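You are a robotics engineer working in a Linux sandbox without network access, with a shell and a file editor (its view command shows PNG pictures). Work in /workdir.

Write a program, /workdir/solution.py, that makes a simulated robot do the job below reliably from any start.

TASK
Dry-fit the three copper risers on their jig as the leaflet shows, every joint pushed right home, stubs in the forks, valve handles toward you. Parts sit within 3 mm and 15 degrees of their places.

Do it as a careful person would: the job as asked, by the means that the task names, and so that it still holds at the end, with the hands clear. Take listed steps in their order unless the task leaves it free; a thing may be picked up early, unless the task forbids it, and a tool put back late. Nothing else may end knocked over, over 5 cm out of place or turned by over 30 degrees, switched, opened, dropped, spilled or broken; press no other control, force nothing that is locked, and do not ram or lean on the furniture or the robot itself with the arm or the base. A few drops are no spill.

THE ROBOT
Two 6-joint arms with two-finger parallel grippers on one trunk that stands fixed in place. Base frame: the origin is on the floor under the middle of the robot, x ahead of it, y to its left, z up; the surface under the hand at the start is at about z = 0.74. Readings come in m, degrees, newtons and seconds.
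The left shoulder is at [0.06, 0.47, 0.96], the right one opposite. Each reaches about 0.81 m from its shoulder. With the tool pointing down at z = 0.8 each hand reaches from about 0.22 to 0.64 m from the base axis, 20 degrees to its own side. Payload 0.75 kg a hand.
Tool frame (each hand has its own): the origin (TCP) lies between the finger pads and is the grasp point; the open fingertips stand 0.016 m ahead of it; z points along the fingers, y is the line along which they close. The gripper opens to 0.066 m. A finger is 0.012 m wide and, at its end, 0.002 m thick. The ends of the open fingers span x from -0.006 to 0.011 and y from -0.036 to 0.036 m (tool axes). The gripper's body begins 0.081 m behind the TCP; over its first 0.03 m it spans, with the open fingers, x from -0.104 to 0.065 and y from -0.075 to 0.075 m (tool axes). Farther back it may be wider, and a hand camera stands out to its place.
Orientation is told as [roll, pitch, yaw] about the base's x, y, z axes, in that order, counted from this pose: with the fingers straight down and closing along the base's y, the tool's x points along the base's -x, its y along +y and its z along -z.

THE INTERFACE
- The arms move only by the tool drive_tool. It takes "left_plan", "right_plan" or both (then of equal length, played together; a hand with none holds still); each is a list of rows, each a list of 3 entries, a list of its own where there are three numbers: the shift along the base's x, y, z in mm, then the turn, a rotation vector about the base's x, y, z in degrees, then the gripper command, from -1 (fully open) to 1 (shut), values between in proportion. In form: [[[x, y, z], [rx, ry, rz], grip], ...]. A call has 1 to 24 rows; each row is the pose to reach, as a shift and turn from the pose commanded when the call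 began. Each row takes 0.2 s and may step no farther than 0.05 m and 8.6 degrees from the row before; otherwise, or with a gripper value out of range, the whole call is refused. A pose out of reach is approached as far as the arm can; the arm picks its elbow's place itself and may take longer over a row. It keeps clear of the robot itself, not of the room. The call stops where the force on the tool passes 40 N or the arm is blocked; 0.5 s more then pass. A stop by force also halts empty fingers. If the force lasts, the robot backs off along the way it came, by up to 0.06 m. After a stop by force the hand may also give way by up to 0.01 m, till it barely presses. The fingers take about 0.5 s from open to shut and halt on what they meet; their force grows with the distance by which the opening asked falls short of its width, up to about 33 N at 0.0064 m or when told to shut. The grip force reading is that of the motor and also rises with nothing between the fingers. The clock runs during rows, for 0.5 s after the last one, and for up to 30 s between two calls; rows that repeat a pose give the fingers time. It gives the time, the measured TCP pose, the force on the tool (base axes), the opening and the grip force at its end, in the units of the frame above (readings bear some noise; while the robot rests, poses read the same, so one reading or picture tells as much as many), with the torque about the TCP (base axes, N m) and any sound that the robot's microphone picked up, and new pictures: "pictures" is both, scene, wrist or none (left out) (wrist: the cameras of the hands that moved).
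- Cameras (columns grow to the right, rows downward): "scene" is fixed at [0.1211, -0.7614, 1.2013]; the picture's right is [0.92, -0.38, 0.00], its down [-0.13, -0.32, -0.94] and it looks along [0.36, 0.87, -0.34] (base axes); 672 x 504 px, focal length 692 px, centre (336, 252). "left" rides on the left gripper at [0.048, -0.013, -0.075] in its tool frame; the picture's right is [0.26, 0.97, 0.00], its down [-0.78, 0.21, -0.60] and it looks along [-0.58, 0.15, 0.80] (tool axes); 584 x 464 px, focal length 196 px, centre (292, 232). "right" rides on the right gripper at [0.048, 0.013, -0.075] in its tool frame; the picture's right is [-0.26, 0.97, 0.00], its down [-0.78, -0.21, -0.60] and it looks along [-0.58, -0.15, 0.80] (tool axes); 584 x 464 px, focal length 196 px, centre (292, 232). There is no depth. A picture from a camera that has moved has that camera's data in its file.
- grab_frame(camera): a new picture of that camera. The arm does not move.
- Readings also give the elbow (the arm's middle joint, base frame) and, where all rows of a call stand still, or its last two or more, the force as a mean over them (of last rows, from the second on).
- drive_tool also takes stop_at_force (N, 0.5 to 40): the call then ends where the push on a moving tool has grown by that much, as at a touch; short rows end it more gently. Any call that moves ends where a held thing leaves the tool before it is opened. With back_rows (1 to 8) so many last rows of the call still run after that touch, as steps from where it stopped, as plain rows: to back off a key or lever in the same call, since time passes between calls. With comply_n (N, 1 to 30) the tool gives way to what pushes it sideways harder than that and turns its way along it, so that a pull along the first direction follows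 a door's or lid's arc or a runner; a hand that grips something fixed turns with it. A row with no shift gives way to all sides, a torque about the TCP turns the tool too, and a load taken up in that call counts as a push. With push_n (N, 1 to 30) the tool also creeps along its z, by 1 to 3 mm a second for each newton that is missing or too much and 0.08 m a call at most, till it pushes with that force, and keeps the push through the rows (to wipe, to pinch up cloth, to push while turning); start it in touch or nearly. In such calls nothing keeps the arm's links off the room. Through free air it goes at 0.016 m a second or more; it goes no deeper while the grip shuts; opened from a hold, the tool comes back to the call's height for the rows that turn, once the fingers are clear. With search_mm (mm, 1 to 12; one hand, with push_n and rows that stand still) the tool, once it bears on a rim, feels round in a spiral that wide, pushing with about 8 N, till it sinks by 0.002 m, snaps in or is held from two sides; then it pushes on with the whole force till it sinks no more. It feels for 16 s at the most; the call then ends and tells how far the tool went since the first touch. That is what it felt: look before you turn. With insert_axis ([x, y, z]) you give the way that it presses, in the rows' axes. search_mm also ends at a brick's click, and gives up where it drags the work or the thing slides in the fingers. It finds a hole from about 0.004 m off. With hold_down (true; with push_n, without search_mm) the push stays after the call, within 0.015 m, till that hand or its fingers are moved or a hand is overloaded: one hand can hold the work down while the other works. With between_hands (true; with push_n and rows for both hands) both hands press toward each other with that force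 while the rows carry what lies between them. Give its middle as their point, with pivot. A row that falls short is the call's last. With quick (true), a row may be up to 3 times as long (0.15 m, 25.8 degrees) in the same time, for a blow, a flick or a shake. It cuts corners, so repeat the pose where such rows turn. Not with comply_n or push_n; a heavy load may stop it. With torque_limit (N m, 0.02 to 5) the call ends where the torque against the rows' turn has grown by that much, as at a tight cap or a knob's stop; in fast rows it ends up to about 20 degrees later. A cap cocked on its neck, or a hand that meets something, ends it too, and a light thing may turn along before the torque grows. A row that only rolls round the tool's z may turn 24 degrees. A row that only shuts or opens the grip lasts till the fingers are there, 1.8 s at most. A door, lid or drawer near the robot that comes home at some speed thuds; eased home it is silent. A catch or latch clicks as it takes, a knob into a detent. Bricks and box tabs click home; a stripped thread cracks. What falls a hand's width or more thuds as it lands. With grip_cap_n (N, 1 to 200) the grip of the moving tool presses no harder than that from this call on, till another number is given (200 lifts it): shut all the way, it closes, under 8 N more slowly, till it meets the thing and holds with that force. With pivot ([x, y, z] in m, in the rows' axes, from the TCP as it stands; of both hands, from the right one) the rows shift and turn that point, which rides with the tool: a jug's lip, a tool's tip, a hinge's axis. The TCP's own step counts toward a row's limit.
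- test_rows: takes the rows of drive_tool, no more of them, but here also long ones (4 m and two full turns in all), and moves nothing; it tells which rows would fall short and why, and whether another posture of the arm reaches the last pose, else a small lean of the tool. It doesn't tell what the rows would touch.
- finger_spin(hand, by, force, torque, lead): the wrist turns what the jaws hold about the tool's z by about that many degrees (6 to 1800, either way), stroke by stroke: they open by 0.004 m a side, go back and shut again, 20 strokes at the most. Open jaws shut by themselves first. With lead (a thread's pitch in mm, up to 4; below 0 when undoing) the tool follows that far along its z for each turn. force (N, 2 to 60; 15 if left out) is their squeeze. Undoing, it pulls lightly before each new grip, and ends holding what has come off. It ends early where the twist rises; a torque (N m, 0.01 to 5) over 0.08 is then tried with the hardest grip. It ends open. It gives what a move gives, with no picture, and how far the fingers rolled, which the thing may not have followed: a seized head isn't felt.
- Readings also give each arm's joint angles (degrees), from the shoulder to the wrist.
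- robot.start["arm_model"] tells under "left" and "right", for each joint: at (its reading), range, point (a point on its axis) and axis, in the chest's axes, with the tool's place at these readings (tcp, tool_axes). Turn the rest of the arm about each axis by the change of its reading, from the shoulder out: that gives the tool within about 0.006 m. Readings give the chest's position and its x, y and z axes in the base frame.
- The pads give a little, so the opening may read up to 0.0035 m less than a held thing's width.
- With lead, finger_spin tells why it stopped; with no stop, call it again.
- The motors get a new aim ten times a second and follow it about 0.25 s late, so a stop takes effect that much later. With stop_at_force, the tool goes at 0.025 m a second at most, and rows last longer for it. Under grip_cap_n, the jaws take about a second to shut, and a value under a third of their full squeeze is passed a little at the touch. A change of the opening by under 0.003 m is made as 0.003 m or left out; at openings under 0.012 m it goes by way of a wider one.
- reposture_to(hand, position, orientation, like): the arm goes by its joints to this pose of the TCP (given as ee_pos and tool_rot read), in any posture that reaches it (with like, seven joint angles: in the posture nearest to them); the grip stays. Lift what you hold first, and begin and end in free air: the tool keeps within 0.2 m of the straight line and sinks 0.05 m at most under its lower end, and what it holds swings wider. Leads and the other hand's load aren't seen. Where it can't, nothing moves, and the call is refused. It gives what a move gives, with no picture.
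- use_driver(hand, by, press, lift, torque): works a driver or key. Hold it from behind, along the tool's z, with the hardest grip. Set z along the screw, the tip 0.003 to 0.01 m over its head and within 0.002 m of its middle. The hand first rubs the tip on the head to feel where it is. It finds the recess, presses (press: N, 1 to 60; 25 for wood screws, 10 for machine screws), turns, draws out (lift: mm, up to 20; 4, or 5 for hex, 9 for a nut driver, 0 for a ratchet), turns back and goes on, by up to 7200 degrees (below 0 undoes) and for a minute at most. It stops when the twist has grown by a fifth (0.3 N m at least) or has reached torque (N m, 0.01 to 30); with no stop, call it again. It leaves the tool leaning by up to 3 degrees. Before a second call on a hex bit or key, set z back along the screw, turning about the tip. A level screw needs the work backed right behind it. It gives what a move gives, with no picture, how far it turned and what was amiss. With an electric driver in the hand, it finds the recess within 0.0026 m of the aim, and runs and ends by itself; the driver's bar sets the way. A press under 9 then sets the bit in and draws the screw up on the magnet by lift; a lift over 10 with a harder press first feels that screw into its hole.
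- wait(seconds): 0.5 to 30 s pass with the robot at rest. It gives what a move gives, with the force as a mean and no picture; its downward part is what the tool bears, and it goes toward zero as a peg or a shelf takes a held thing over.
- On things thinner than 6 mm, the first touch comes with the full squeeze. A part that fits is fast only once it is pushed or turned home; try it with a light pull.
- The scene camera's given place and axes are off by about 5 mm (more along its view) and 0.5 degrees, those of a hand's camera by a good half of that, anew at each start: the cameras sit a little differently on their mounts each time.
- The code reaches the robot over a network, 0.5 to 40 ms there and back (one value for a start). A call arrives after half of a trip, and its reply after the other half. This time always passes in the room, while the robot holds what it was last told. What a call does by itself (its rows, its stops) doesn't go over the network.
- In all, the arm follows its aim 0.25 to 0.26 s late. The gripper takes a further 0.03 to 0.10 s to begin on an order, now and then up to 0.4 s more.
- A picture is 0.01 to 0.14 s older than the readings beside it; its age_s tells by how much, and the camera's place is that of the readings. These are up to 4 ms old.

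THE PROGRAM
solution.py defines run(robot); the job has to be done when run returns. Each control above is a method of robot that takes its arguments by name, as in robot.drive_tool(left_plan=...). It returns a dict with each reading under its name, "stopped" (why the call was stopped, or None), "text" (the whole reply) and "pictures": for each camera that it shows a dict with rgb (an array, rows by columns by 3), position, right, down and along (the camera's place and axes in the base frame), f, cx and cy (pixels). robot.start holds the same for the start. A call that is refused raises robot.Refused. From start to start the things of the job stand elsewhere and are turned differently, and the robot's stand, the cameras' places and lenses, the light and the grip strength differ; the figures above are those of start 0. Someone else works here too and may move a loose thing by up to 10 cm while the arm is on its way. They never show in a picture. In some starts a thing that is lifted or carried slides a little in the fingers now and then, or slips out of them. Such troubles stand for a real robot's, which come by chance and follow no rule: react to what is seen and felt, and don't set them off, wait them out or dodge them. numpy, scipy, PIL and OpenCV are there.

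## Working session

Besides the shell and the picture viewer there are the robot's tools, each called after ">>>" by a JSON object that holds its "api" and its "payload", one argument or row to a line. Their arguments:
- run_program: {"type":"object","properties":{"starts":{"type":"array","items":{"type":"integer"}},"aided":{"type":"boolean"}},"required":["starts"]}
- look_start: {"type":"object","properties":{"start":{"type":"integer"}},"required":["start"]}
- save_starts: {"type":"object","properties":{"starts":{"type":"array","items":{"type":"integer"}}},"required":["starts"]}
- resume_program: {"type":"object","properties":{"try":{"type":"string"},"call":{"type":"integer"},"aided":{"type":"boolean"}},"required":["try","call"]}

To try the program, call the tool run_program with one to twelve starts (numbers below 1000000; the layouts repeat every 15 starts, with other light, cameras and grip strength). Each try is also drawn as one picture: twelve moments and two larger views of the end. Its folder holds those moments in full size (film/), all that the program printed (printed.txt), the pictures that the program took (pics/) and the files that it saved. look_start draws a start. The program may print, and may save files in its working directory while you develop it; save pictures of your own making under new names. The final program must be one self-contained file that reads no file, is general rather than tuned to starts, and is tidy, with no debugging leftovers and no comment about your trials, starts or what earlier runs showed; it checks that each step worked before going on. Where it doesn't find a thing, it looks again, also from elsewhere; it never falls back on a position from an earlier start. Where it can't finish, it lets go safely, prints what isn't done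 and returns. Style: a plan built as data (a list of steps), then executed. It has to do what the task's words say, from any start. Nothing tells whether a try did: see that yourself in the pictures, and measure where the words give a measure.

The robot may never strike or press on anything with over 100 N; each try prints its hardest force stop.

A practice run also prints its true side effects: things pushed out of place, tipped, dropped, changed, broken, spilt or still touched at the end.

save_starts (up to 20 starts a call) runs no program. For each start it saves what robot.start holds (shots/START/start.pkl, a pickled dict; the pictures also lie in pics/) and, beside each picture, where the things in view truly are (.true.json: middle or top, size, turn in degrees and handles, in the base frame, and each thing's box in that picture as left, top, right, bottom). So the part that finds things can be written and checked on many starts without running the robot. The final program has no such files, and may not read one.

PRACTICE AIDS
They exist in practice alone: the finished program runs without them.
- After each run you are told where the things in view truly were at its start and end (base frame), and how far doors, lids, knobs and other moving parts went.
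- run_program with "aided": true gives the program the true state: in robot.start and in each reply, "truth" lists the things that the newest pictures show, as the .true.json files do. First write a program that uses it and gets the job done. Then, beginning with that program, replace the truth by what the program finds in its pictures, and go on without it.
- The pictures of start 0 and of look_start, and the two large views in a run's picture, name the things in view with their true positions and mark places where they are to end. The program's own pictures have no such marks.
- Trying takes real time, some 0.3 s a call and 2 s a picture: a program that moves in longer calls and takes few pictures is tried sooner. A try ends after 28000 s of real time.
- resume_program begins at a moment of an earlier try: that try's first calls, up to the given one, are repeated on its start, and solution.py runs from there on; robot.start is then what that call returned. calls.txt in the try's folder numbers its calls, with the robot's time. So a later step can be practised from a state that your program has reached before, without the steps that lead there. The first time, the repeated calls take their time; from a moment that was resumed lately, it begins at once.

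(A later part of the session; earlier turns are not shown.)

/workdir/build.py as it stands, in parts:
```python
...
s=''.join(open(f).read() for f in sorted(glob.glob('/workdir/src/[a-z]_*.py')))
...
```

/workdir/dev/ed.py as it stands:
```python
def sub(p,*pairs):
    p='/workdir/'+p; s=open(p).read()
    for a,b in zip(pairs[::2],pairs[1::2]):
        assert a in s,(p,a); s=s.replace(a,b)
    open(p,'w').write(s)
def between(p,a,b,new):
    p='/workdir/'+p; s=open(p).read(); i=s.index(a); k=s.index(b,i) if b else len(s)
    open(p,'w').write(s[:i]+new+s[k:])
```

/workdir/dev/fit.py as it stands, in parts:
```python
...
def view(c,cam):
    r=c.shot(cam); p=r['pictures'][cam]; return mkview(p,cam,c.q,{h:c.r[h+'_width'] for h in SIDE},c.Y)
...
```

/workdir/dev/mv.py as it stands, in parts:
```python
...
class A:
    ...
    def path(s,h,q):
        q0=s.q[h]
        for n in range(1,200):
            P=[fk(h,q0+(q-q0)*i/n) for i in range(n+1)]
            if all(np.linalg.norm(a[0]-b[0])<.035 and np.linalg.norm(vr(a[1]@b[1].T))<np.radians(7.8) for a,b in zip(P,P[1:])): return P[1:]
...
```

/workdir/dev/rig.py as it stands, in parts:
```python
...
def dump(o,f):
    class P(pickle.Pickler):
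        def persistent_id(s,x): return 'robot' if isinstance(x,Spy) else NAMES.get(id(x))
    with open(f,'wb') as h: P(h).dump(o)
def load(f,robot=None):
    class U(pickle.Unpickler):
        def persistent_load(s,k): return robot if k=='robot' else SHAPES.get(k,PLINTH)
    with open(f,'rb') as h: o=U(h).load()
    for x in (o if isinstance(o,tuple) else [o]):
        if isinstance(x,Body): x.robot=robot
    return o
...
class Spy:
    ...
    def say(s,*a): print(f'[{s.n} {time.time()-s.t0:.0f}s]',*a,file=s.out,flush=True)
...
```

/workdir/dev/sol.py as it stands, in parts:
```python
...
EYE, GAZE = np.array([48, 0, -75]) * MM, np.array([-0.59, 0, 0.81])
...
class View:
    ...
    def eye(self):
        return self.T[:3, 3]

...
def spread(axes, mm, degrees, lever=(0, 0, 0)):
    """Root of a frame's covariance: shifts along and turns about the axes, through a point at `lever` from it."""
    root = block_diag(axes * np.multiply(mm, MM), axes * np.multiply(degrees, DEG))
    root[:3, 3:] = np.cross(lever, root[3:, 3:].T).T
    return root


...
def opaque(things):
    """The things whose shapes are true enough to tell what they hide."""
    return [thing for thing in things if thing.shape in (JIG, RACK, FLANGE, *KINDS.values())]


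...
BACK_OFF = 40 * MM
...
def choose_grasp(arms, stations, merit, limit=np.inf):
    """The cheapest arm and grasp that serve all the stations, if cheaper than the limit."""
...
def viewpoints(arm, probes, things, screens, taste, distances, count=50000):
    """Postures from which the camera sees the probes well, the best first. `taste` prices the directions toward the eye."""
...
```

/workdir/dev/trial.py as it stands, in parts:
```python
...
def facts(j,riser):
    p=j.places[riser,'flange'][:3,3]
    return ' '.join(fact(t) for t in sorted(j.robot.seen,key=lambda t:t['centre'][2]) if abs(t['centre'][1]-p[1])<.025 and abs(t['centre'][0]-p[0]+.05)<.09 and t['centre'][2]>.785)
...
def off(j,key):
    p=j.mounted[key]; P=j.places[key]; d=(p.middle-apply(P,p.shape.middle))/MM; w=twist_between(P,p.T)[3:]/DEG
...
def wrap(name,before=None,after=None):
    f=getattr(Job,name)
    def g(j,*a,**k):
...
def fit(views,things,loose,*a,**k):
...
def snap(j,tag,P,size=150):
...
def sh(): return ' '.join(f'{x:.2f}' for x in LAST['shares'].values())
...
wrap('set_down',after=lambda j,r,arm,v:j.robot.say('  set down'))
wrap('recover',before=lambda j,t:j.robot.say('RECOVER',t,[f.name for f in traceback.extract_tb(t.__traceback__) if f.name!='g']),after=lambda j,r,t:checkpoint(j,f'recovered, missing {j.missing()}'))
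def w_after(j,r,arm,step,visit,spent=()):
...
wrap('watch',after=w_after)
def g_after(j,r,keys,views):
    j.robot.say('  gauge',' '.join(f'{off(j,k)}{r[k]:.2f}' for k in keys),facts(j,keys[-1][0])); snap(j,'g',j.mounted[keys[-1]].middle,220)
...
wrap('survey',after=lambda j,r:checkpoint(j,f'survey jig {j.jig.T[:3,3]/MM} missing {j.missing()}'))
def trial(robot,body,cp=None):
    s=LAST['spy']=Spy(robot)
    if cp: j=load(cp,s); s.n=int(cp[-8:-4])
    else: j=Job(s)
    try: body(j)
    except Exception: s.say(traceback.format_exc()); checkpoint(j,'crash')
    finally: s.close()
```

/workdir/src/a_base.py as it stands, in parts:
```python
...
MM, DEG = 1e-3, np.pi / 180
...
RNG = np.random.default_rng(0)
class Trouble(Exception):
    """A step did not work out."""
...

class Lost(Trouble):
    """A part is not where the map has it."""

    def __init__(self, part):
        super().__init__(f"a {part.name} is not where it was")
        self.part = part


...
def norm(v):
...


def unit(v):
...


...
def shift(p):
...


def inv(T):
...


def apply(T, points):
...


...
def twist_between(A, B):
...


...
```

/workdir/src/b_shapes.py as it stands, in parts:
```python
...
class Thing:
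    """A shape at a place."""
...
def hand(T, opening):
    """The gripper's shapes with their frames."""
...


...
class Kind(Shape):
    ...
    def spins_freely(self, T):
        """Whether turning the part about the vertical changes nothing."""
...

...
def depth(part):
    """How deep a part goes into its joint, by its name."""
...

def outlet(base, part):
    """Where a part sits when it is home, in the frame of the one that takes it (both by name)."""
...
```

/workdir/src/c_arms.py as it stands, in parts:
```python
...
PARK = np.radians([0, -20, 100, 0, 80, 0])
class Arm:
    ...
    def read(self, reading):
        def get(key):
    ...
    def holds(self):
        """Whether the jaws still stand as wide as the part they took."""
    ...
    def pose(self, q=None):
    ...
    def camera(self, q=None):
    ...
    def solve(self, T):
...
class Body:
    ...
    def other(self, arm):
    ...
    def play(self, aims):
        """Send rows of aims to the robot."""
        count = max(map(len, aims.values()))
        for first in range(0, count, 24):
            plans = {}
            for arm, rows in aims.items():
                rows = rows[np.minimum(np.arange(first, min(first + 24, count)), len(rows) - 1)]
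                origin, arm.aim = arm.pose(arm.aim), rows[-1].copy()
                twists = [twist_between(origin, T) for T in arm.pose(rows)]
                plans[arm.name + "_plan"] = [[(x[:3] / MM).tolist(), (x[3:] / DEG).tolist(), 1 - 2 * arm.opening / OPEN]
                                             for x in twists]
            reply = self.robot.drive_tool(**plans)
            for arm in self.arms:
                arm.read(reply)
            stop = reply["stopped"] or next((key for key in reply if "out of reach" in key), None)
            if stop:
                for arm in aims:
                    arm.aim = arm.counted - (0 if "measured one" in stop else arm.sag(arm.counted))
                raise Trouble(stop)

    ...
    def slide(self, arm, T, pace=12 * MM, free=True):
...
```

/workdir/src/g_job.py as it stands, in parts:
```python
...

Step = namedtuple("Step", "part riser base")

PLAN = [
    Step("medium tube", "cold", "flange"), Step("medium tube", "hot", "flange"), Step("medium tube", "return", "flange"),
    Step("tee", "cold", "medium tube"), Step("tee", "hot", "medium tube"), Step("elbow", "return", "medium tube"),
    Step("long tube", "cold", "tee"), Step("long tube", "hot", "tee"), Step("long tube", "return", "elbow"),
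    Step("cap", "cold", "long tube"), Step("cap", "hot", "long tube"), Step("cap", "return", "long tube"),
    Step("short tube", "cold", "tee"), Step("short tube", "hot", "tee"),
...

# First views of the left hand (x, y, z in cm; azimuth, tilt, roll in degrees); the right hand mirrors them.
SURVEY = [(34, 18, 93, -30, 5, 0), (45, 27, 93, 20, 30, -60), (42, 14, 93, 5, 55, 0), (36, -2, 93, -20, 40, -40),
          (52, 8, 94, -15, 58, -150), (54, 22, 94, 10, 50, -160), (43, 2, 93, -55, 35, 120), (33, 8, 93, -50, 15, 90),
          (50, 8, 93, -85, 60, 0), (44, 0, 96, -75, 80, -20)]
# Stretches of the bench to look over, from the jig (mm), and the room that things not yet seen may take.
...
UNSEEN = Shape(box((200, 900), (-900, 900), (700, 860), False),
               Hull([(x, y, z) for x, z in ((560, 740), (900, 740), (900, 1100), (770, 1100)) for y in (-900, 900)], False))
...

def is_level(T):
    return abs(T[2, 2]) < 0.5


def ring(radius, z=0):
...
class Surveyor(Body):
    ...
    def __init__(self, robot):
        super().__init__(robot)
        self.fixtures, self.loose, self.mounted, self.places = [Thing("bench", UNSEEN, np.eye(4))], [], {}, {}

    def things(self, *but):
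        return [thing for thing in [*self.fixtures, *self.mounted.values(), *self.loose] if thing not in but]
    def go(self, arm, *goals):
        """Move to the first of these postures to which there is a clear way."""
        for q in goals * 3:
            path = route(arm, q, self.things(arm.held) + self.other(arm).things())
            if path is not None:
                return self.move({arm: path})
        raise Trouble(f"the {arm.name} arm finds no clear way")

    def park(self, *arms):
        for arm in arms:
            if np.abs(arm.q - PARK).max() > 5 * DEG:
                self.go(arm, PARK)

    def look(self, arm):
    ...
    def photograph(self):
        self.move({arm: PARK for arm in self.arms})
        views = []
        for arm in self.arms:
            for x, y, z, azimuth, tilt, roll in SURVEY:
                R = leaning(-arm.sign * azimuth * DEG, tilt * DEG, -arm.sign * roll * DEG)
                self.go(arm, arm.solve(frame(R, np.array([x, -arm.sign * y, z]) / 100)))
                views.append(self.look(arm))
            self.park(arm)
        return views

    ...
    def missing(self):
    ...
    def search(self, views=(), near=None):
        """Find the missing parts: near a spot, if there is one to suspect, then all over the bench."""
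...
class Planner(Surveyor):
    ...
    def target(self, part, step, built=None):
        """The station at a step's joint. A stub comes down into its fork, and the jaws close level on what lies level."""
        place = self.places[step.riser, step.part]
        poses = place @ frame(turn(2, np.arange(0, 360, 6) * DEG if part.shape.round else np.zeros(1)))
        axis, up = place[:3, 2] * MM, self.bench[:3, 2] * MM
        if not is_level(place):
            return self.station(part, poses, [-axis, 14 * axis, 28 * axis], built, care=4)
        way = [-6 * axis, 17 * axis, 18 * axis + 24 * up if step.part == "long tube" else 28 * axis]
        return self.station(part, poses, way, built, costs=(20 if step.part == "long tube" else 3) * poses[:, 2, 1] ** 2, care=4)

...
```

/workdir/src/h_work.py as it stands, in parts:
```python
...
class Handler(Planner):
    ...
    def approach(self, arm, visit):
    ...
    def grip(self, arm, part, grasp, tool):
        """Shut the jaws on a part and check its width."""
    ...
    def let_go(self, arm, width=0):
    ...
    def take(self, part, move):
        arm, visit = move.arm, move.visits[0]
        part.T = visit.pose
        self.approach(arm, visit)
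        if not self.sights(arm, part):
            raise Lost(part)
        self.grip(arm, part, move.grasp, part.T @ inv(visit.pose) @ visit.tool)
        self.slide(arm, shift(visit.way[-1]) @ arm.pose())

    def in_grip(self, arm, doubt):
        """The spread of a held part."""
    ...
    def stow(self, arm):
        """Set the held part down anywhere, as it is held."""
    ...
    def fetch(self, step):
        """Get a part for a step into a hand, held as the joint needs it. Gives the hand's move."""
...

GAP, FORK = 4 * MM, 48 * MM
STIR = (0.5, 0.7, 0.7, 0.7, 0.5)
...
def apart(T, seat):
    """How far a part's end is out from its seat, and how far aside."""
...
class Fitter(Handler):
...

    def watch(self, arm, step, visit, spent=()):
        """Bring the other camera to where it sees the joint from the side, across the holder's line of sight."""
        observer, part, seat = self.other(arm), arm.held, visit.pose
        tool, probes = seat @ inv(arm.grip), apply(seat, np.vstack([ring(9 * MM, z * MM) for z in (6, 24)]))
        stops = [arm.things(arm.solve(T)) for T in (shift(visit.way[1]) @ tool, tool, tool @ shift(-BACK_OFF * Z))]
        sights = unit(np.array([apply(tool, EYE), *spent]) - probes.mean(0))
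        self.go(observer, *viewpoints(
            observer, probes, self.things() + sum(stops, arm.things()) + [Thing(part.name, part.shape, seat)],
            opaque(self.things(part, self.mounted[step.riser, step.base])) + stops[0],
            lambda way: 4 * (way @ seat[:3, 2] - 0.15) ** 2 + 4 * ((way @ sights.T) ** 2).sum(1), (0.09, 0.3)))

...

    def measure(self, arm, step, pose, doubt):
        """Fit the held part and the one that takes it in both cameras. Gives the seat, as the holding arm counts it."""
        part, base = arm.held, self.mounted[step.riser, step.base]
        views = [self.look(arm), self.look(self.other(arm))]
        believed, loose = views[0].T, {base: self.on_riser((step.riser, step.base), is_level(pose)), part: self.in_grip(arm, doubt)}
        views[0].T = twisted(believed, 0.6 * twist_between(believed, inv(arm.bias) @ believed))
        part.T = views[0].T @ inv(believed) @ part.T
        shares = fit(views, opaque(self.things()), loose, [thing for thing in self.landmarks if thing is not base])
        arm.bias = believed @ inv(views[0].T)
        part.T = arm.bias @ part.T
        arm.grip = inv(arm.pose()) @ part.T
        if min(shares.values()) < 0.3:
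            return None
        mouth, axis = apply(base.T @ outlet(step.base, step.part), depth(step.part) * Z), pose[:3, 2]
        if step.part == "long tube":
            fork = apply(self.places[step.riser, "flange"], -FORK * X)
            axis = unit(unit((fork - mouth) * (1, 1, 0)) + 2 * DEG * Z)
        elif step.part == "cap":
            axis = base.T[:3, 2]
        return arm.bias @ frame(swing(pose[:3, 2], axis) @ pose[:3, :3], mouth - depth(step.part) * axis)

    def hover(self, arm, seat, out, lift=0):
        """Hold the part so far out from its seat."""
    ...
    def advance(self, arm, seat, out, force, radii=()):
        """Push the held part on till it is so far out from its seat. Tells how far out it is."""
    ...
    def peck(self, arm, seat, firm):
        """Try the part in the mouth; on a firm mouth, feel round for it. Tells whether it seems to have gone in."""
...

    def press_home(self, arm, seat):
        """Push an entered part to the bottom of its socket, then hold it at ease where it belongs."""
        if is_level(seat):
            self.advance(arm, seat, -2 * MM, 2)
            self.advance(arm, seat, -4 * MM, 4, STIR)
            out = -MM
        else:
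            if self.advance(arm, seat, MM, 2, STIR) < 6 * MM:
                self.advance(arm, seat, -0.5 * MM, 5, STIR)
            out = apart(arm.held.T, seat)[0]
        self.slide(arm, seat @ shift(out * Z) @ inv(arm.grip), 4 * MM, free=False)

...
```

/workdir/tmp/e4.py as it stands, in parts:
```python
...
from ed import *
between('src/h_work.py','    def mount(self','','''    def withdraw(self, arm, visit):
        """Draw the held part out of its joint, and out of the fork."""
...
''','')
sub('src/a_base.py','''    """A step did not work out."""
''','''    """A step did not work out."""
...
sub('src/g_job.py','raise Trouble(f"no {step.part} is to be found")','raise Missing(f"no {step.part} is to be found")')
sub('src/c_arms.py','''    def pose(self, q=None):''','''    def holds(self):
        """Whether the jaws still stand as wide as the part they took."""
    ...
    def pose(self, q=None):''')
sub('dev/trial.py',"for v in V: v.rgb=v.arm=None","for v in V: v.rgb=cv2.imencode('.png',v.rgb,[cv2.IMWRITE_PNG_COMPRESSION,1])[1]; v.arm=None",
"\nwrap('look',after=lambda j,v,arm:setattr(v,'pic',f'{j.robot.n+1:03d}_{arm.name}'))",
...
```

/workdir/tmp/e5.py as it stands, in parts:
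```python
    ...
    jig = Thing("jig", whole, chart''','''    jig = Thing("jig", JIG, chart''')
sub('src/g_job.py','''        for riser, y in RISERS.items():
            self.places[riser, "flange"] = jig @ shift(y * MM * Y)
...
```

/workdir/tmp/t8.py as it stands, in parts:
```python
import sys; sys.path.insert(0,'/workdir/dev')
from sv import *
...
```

```bash
cd /workdir; cat > tmp/e1.py <<'E'
import sys; sys.path.insert(0,'/workdir/dev')
from ed import *
between('src/h_work.py','    def watch(self','    def measure(','''    def side_view(self, arm, place, eyes, things, screens, nearest):
        """Bring a camera to where it sees a joint from the side, across the lines of sight from other eyes."""
        probes = apply(place, np.vstack([ring(9 * MM, z * MM) for z in (6, 24)]))
        sights = unit(np.reshape(eyes, (-1, 3)) - probes.mean(0))
        self.go(arm, *viewpoints(arm, probes, things, screens, lambda way: 4 * (way @ place[:3, 2] - 0.15) ** 2
                                 + 4 * ((way @ sights.T) ** 2).sum(1), (nearest, 0.3)))

    def watch(self, arm, step, visit, spent=()):
        """Post the other hand's camera at a joint, clear of all that the holding hand is to do there."""
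        part, seat = arm.held, visit.pose
        tool = seat @ inv(arm.grip)
        stops = [arm.things(arm.solve(T)) for T in (shift(visit.way[1]) @ tool, tool, tool @ shift(-BACK_OFF * Z))]
        self.side_view(self.other(arm), seat, [apply(tool, EYE), *spent],
                       self.things() + sum(stops, arm.things()) + [Thing(part.name, part.shape, seat)],
                       opaque(self.things(part, self.mounted[step.below])) + stops[0], 0.09)

    def on_riser(self, key, doubt):
        """Put a mounted part at its place, to be fitted from there. Gives its spread, with `doubt` along x, y and z."""
        part = self.mounted[key]
        part.T = self.places[key]
        if part.name == "flange":
            return spread(np.eye(3), 0.3, 0.2)
        spin = 0.1 if part.shape.spins_freely(part.T) else 4
        return spread(np.eye(3), doubt, (2, 3, spin), part.middle - part.T[:3, 3])

''')
sub('src/h_work.py','''        believed, loose = views[0].T, {base: self.on_riser((step.riser, step.base), is_level(pose)), part: self.in_grip(arm, doubt)}
''','''        loose = {base: self.on_riser(step.below, (3.5 if is_level(pose) else 1.5, 1.5, 1)), part: self.in_grip(arm, doubt)}
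        believed = views[0].T
''','self.mounted[step.riser, step.base]','self.mounted[step.below]',
'''        if not self.sights(arm, part):
            raise Lost(part)
''','''        if not self.sights(arm, part):
            if part not in self.confirmed:
                raise Lost(part)
            part.T = visit.pose
''')
between('src/h_work.py','    def press_home(',None,'''    def press_home(self, arm, seat, place):
        """Push an entered part, and all before it, to the bottom of their sockets; then hold it at ease where it belongs."""
        seat = seat @ shift(min(apart(place, seat)[0] + MM, 0) * Z)
        if is_level(seat):
            self.advance(arm, seat, -2 * MM, 2)
            self.advance(arm, seat, -4 * MM, 4, STIR)
            out = -MM
        else:
            if self.advance(arm, seat, MM, 2, STIR) < 6 * MM:
                self.advance(arm, seat, -0.5 * MM, 5, STIR)
            out = apart(arm.held.T, seat)[0]
        self.slide(arm, seat @ shift(out * Z) @ inv(arm.grip), 4 * MM, free=False)

    def join(self, arm, step, visit):
        """Measure and act by turns till the held part is pressed home. When that drags on, watch from elsewhere."""
        mouth, rest, spent, doubt, stale, pressed = depth(step.part), None, [], 1.5, 0, False
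        self.watch(arm, step, visit)
        for _ in range(ROUNDS):
            seat = self.measure(arm, step, visit.pose, doubt)
            if seat is None:
                doubt, stale = 3, stale + 4
            else:
                (out, aside), doubt, stale = apart(arm.held.T, seat), 1, stale + 1
                if out < mouth - 2.5 * MM and aside < 3.5 * MM:
                    if pressed and out < 1.5 * MM:
                        return
                    self.press_home(arm, seat if rest is None else rest, visit.pose)
                    pressed, stale = True, stale - (not pressed)
                elif out < mouth + MM:
                    self.hover(arm, seat if rest is None else rest, mouth + GAP)
                elif aside > 2.5 * MM or out > mouth + 2.5 * GAP:
                    if step.part == "long tube" and aside > 10 * MM:
                        self.hover(arm, seat, mouth + GAP, 17 * MM)
                    self.hover(arm, seat, mouth + GAP)
                else:
                    rest, pressed = seat, False
                    any(self.peck(arm, seat, step.base == "flange") for _ in range(1 if is_level(seat) else 3))
            if stale > 6:
                spent, doubt, stale = spent + [self.other(arm).camera()[:3, 3]], 1.5, 0
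                self.watch(arm, step, visit, spent)
        raise Trouble(f"the {step} does not go home")

    def withdraw(self, arm, visit):
        """Draw the held part out of its joint, and out of the fork."""
        if apart(arm.held.T, visit.pose)[1] < 15 * MM:
            for offset in visit.way[1:]:
                self.slide(arm, shift(offset) @ visit.pose @ inv(arm.grip), 6 * MM, free=False)

    def fault(self, step, views):
        """Fit a mounted part and the one that takes it. Tells whether it is gone, or amiss, or else None."""
        part, base, place = self.mounted[step.key], self.mounted[step.below], self.places[step.key]
        loose = {base: self.on_riser(step.below, (1.5, 1.5, 1)), part: self.on_riser(step.key, 1.5 + 2 * np.abs(place[:3, 2]))}
        if fit(views, opaque(self.things()), loose, [thing for thing in self.landmarks if thing is not base])[part] < 0.35:
            part.T = place
            return "gone"
        turned = 0 if part.shape.round else abs(twist_between(place, part.T)[5])
        if (apart(part.T, base.T @ outlet(step.base, step.part))[0] > 2 * MM or apart(part.T, place)[0] > 2.2 * MM
                or turned > (8 if "valve" in part.name else 4) * DEG):
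            return "amiss"
        return None

    def look_over(self, step):
        """New pictures of a mounted part's joint, one from each hand."""
        views = []
        for arm in self.arms:
            self.park(self.other(arm))
            self.side_view(arm, self.places[step.key], [view.eye for view in views], self.things(),
                           opaque(self.things(self.mounted[step.key], self.mounted[step.below])), 0.12)
            views.append(self.look(arm))
        return views

    def fasten(self, arm, step, visit):
        """Join the held part and let go of it. Gives what is to be done next.

        When joining fails, a part that may be in its joint is left there to be reviewed. Another is drawn back.
        """
        part, failed = arm.held, False
        try:
            self.join(arm, step, visit)
        except Trouble as trouble:
            (out, aside), failed = apart(part.T, visit.pose), True
            if arm.holds() and (out > depth(step.part) - 4 * MM or aside > 5 * MM):
                self.withdraw(arm, visit)
                raise Unjoined(trouble) from None
        self.loose.remove(part)
        self.mounted[step.key] = part
        self.let_go(arm)
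        return [("review", step)] if failed or self.fault(step, [self.look(arm), self.look(self.other(arm))]) else []


# ---------------------------------------------------------------- the whole job

TRIES = {"survey": 3, "make_room": 4, "mount": 8, "review": 8, "refit": 2}


class Job(Fitter):
    """Works through the agenda. A task may give further tasks, which are done before the rest."""

    def mount(self, step):
        if step.key in self.mounted:
            return [("review", step)]
        move = self.fetch(step)
        arm, visit = move.arm, move.visits[1]
        self.go(arm, arm.solve(shift(visit.way[-1]) @ visit.pose @ inv(arm.grip)))
        return self.fasten(arm, step, visit)

    def review(self, step):
        """Look at a mounted part anew. A fault counts when two pairs of pictures show it."""
        faults = []
        while step.key in self.mounted and len(set(faults)) == len(faults):
            faults.append(self.fault(step, self.look_over(step)))
            if not faults[-1]:
                return []
        if faults[-1:] == ["amiss"]:
            return [("refit", step)]
        self.mounted.pop(step.key, None)
        return review_below(step) + [("mount", step), ("review", step)]

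    def refit(self, step):
        """Take hold of a mounted part again and seat it."""
        if step.key not in self.mounted:
            return [("mount", step)]
        part = self.mounted[step.key]
        move = choose_grasp(self.arms, [self.target(part, step)], part.shape.joining)
        if not move:
            raise Trouble(f"no hand can get at the {step}")
        arm, visit = move.arm, move.visits[0]
        self.approach(arm, visit)
        self.grip(arm, part, move.grasp, part.T @ inv(self.places[step.key]) @ visit.tool)
        self.loose.append(self.mounted.pop(step.key))
        return self.fasten(arm, step, visit)[:0] + [("review", step)]

    def recover(self, trouble):
        """Empty the hands, and look for the parts whose places are no longer known."""
        lost = [trouble.part] if isinstance(trouble, Lost) and trouble.part in self.loose else []
        for arm in self.arms:
            if arm.held and not arm.holds():
                lost.append(arm.held)
                arm.held = None
        self.loose = [part for part in self.loose if part not in lost]
        for arm in self.arms:
            if arm.held:
                self.stow(arm)
        if lost or isinstance(trouble, Missing):
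            self.search(near=lost[0].middle if lost else None)
            self.confirmed = [part for part in self.loose for old in lost if norm(part.middle - old.middle) < 8 * MM]

    def work(self, agenda):
        """Do the tasks in turn, recovering and trying again when one goes wrong. Gives those that are not done."""
        agenda, tried, skipped, trouble = list(agenda), Counter(), [], None
        while agenda:
            task = action, *steps = agenda[0]
            tried[task] += 1
            if tried[task] > TRIES[action]:
                if action in ("survey", "mount"):
                    break
                skipped += [agenda.pop(0)][:len(steps)]
                continue
            try:
                if trouble:
                    self.recover(trouble)
                agenda[:1], trouble = getattr(self, action)(*steps) or [], None
            except Trouble as new:
                print(f"Trouble: {new}.")
                agenda[:0], trouble = review_below(*steps) if isinstance(new, Unjoined) else [], new
        return skipped + agenda

    def leave(self):
        """Set down what is held, and bring both hands clear of the work."""
        for _ in range(4):
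            try:
                self.recover(None)
                return self.park(*self.arms)
            except Trouble as trouble:
                print(f"Trouble: {trouble}.")


def run(robot):
    job = Job(robot)
    undone = job.work(AGENDA)
    job.leave()
    for task in undone:
        print("Not done:", *task)
    if not undone:
        print("All three risers are fitted and checked.")
''')
sub('src/h_work.py','GAP, FORK = 4 * MM, 48 * MM','GAP, FORK, ROUNDS = 4 * MM, 48 * MM, 30')
sub('src/a_base.py','class Lost(','''class Unjoined(Trouble):
    """A part has not entered its joint."""


class Lost(''')
sub('src/g_job.py','''Step = namedtuple("Step", "part riser base")

''','''class Step(namedtuple("Step", "part riser base")):
    """A part goes on a riser, into or onto its base."""

    @property
    def key(self):
        return self.riser, self.part

    @property
    def below(self):
        return self.riser, self.base

    def __str__(self):
        return f"{self.part} of the {self.riser} riser"


''','''
]

# First views''','''
]

AGENDA = ([("survey",), ("make_room",)] + [("mount", step) for step in PLAN]
          + [("review", step) for step in PLAN if step.part in ("cap", "blue valve", "red valve", "arrester")])

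# First views''','''def is_level(T):''','''def review_below(step):
    """The task of looking at the part that takes a step's part, unless that is a flange."""
    return [("review", other) for other in PLAN if other.key == step.below]


def is_level(T):''','''[Thing("bench", UNSEEN, np.eye(4))], [], {}, {}
''','''[Thing("bench", UNSEEN, np.eye(4))], [], {}, {}
        self.confirmed = []
''','''        for arm in arms:
            if np.abs(arm.q - PARK).max() > 5 * DEG:
                self.go(arm, PARK)
''','''        """Bring arms to their rest. If one is hemmed in by the other, that goes first."""
        for arm in arms:
            if np.abs(arm.q - PARK).max() > 5 * DEG:
                try:
                    self.go(arm, PARK)
                except NoWay:
                    self.go(self.other(arm), PARK)
                    self.go(arm, PARK)
''','raise Trouble(f"the {arm.name} arm finds no clear way")','raise NoWay(f"the {arm.name} arm finds no clear way")',
'''        self.move({arm: PARK for arm in self.arms})
        views = []''','''        """The first pictures, each time from a slightly different height."""
        self.move({arm: PARK for arm in self.arms})
        views, lift = [], RNG.uniform(0, 1.5)''','np.array([x, -arm.sign * y, z]) / 100','np.array([x, -arm.sign * y, z + lift]) / 100',
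'place = self.places[step.riser, step.part]','place = self.places[step.key]')
sub('src/a_base.py','class Unjoined(','''class NoWay(Trouble):
    """An arm finds no clear way to its goal."""


class Unjoined(''')
sub('src/c_arms.py','''                origin, arm.aim = arm.pose(arm.aim), rows[-1].copy()
                twists = [twist_between(origin, T) for T in arm.pose(rows)]
''','''                ends[arm], twists = rows[-1].copy(), [twist_between(arm.pose(arm.aim), T) for T in arm.pose(rows)]
''','''            plans = {}
''','''            plans, ends = {}, {}
''','''            reply = self.robot.drive_tool(**plans)
            for arm in self.arms:
                arm.read(reply)
''','''            try:
                reply = self.robot.drive_tool(**plans)
            except self.robot.Refused as refusal:
                raise Trouble(f"the robot refuses a move ({refusal})") from None
            for arm in self.arms:
                arm.aim = ends.get(arm, arm.aim)
                arm.read(reply)
''')
between('dev/trial.py','def g_after','def trial(','''def g_after(j,r,step,views):
    p,b=j.mounted[step.key],j.mounted[step.below]
    j.robot.say('  fault',r,sh(),off(j,step.below),off(j,step.key),f'rel {apart(p.T,b.T@outlet(step.base,step.part))[0]/MM:.1f}',facts(j,step.riser)); snap(j,'g',p.middle,220)
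wrap('fault',after=g_after)
def checkpoint(j,tag): dump(j,f'cp{j.robot.n:04d}.pkl'); j.robot.say('==',tag,f'clock {j.robot.last["clock"]:.0f} cpu {time.process_time():.0f}')
for a in ('mount','refit','review'): wrap(a,after=lambda j,r,step,a=a:checkpoint(j,f'{a} {step.riser} {step.part} -> {[t[0] for t in r]}'))
wrap('survey',after=lambda j,r:checkpoint(j,f'survey jig {j.jig.T[:3,3]/MM} missing {j.missing()}'))
wrap('search',after=lambda j,r,*a,**k:j.robot.say('search done, missing',j.missing(),[f'{p.name[:4]}{(p.middle/MM).round().astype(int).tolist()}' for p in j.loose]))
def finish(j,agenda):
    undone=j.work(agenda); j.leave(); j.robot.say('UNDONE',undone); print('undone',undone)
def rest_of(j): return [t for t in AGENDA[2:] if t[0]!='mount' or t[1].key not in j.mounted]
''')
sub('dev/trial.py',"'gauge'","'fault'","if cp: j=load(cp,s); s.n=int(cp[-8:-4])","if cp: j=load(cp,s); s.n=int(cp[-8:-4]); j.__dict__.setdefault('confirmed',[])",
"[f.name for f in traceback.extract_tb(t.__traceback__) if f.name!='g']","t and [f.name for f in traceback.extract_tb(t.__traceback__) if f.name!='g']")
E
python3 tmp/e1.py; python3 build.py; cat > solution.py <<'E'
import sys; sys.path.insert(0,'/workdir/dev')
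from trial import *
def body(j):
    finish(j,[("review",s) for s in PLAN[9:14]]+rest_of(j))
def run(robot): trial(robot,body,'/workdir/runs/034_start0/cp0590.pkl')
E
python3 -c "import solution"; (OMP_NUM_THREADS=1 python3 tmp/t8.py 0 2 4 6 8 10 12 14 > tmp/a.txt 2>&1 &) ; OMP_NUM_THREADS=1 python3 tmp/t8.py 1 3 5 7 9 11 13; sleep 20; cat tmp/a.txt
```

```text
Traceback (most recent call last):
  File "/workdir/tmp/t8.py", line 5, in <module>
    j,V,P,T=load(f'/workdir/tmp/sv{n}.pkl'); j.furnish(j.jig.T,P); t=time.time()
                                             ~~~~~~~~~^^^^^^^^^^^
  File "/workdir/dev/sol.py", line 1436, in furnish
    self.mounted[riser, "flange"] = Thing("flange", FLANGE, self.places[riser, "flange"])
    ^^^^^^^^^^^^
AttributeError: 'Job' object has no attribute 'mounted'. Did you mean: 'mount'?Traceback (most recent call last):
  File "/workdir/tmp/t8.py", line 5, in <module>
    j,V,P,T=load(f'/workdir/tmp/sv{n}.pkl'); j.furnish(j.jig.T,P); t=time.time()
                                             ~~~~~~~~~^^^^^^^^^^^
  File "/workdir/dev/sol.py", line 1436, in furnish
    self.mounted[riser, "flange"] = Thing("flange", FLANGE, self.places[riser, "flange"])
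    ^^^^^^^^^^^^
AttributeError: 'Job' object has no attribute 'mounted'. Did you mean: 'mount'?
```

```bash
cd /workdir; ls; cat solution.py; wc -l src/*.py; cat dev/trial.py
```

```text
build.py
dev
pics
runs
shots
solution.py
src
start0
tmp
import sys; sys.path.insert(0,'/workdir/dev')
from trial import *
def body(j):
    finish(j,[("review",s) for s in PLAN[9:14]]+rest_of(j))
def run(robot): trial(robot,body,'/workdir/runs/034_start0/cp0590.pkl')
   166 src/a_base.py
   368 src/b_shapes.py
   233 src/c_arms.py
   162 src/d_vision.py
   214 src/e_survey.py
   183 src/f_plan.py
   275 src/g_job.py
   371 src/h_work.py
  1972 total
from rig import *
import glob,copy
TN={'medium cut':'medium tube','long cut':'long tube','short cut':'short tube','tee':'tee','elbow':'elbow','end cap':'cap','red-':'red valve','blue-':'blue valve','arrester':'arrester'}
def kind_of(t): return next((v for k,v in TN.items() if k in t['name']),t['name'])
def fact(t): c=np.array(t['centre'])*1e3; return f"{kind_of(t)[:4]}({c[0]:.0f},{c[1]:.0f},{c[2]:.0f} t{t['tilt']} y{t['yaw']:.0f})"
def facts(j,riser):
    p=j.places[riser,'flange'][:3,3]
    return ' '.join(fact(t) for t in sorted(j.robot.seen,key=lambda t:t['centre'][2]) if abs(t['centre'][1]-p[1])<.025 and abs(t['centre'][0]-p[0]+.05)<.09 and t['centre'][2]>.785)
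def near(j,p):
    T=[t for t in j.robot.seen if kind_of(t)==p.name]
    return fact(min(T,key=lambda t:norm(np.array(t['centre'])-p.middle))) if T else ''
def off(j,key):
    p=j.mounted[key]; P=j.places[key]; d=(p.middle-apply(P,p.shape.middle))/MM; w=twist_between(P,p.T)[3:]/DEG
    return f"{key[1][:4]}[{d[0]:.1f} {d[1]:.1f} {d[2]:.1f}|{w[0]:.0f} {w[1]:.0f} {w[2]:.0f}]"
def wrap(name,before=None,after=None):
    f=getattr(Job,name)
    def g(j,*a,**k):
        if before: before(j,*a,**k)
        r=f(j,*a,**k)
        if after: after(j,r,*a,**k)
        return r
    setattr(Job,name,g)
LAST={}
_fit=sol.fit
def fit(views,things,loose,*a,**k):
    who=sys._getframe(1).f_code.co_name
    if who in('measure','sights','fault'):
        s=LAST['spy']; V=[copy.copy(v) for v in views]
        for v in V: v.rgb=cv2.imencode('.png',v.rgb,[cv2.IMWRITE_PNG_COMPRESSION,1])[1]; v.arm=None
        os.makedirs('fits',exist_ok=True); dump((V,things,loose,a,k,s.seen),f'fits/{s.n:04d}_{who}.pkl')
    r=_fit(views,things,loose,*a,**k); LAST.update(views=views,things=list(things)+[t for t in loose if t not in things],shares=r); return r
sol.fit=fit
def snap(j,tag,P,size=150):
    V=LAST['views']; sheet([crop(v,LAST['things'],P,size,3) for v in V[:4]],min(len(V),4),f'{j.robot.n:04d}_{tag}.jpg')
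def sh(): return ' '.join(f'{x:.2f}' for x in LAST['shares'].values())
def m_after(j,seat,arm,step,pose,doubt):
    part=arm.held; b=(apply(arm.bias,part.T[:3,3])-part.T[:3,3])/MM
    x=None if seat is None else (inv(frame(swing(Z,seat[:3,2]),seat[:3,3]))@part.T)
    G=part.shape.grasps.tool[arm.grasp]; s=twist_between(inv(G),arm.grip)
    j.robot.say('  meas',None if x is None else f'{(x[:3,3]/MM).round(1)} tilt {angle_between(x[:3,2],Z)/DEG:.0f}',sh(),'bias',b.round(1),'slip',(s[:3]/MM).round(1),(s[3:]/DEG).round(),off(j,(step.riser,step.base)),facts(j,step.riser))
    T=part.T; part.T=inv(arm.bias)@T; snap(j,'m',pose[:3,3]); part.T=T
wrap('measure',after=m_after)
wrap('advance',after=lambda j,r,arm,seat,out,force,radii=():j.robot.say(f'     push to {out/MM:.1f} {force}N -> {r/MM:.1f} aside {apart(arm.held.T,seat)[1]/MM:.1f}',j.robot.last[arm.name+'_wrist_force']))
wrap('hover',after=lambda j,r,arm,seat,out,lift=0:j.robot.say('     hover',(np.array(apart(arm.held.T,shift(lift*Z)@seat))/MM).round(1)))
wrap('take',before=lambda j,part,m:j.robot.say('take',told(j,part,m)),after=lambda j,r,part,m:j.robot.say('  width',m.arm.width))
def s_before(j,arm,part): LAST['was']=part.T
def s_after(j,r,arm,part):
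    d=twist_between(LAST['was'],part.T); j.robot.say('  sight',r,sh(),(d[:3]/MM).round(1),(d[3:]/DEG).round(),(part.middle/MM).round(1),near(j,part)); snap(j,'s',part.middle,200)
wrap('sights',s_before,s_after)
wrap('set_down',after=lambda j,r,arm,v:j.robot.say('  set down'))
wrap('recover',before=lambda j,t:j.robot.say('RECOVER',t,t and [f.name for f in traceback.extract_tb(t.__traceback__) if f.name!='g']),after=lambda j,r,t:checkpoint(j,f'recovered, missing {j.missing()}'))
def w_after(j,r,arm,step,visit,spent=()):
    w=j.other(arm).camera()[:3,3]-visit.pose[:3,3]; w0=apply(visit.tool,EYE)-visit.pose[:3,3]
    j.robot.say(f'  watch d{norm(w)/MM:.0f} axis{angle_between(w,visit.pose[:3,2])/DEG:.0f} own{angle_between(w,w0)/DEG:.0f}')
wrap('watch',after=w_after)
def g_after(j,r,step,views):
    p,b=j.mounted[step.key],j.mounted[step.below]
    j.robot.say('  fault',r,sh(),off(j,step.below),off(j,step.key),f'rel {apart(p.T,b.T@outlet(step.base,step.part))[0]/MM:.1f}',facts(j,step.riser)); snap(j,'g',p.middle,220)
wrap('fault',after=g_after)
def checkpoint(j,tag): dump(j,f'cp{j.robot.n:04d}.pkl'); j.robot.say('==',tag,f'clock {j.robot.last["clock"]:.0f} cpu {time.process_time():.0f}')
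for a in ('mount','refit','review'): wrap(a,after=lambda j,r,step,a=a:checkpoint(j,f'{a} {step.riser} {step.part} -> {[t[0] for t in r]}'))
wrap('survey',after=lambda j,r:checkpoint(j,f'survey jig {j.jig.T[:3,3]/MM} missing {j.missing()}'))
wrap('search',after=lambda j,r,*a,**k:j.robot.say('search done, missing',j.missing(),[f'{p.name[:4]}{(p.middle/MM).round().astype(int).tolist()}' for p in j.loose]))
def finish(j,agenda):
    undone=j.work(agenda); j.leave(); j.robot.say('UNDONE',undone); print('undone',undone)
def rest_of(j): return [t for t in AGENDA[2:] if t[0]!='mount' or t[1].key not in j.mounted]
def trial(robot,body,cp=None):
    s=LAST['spy']=Spy(robot)
    if cp: j=load(cp,s); s.n=int(cp[-8:-4]); j.__dict__.setdefault('confirmed',[])
    else: j=Job(s)
    try: body(j)
    except Exception: s.say(traceback.format_exc()); checkpoint(j,'crash')
    finally: s.close()
```

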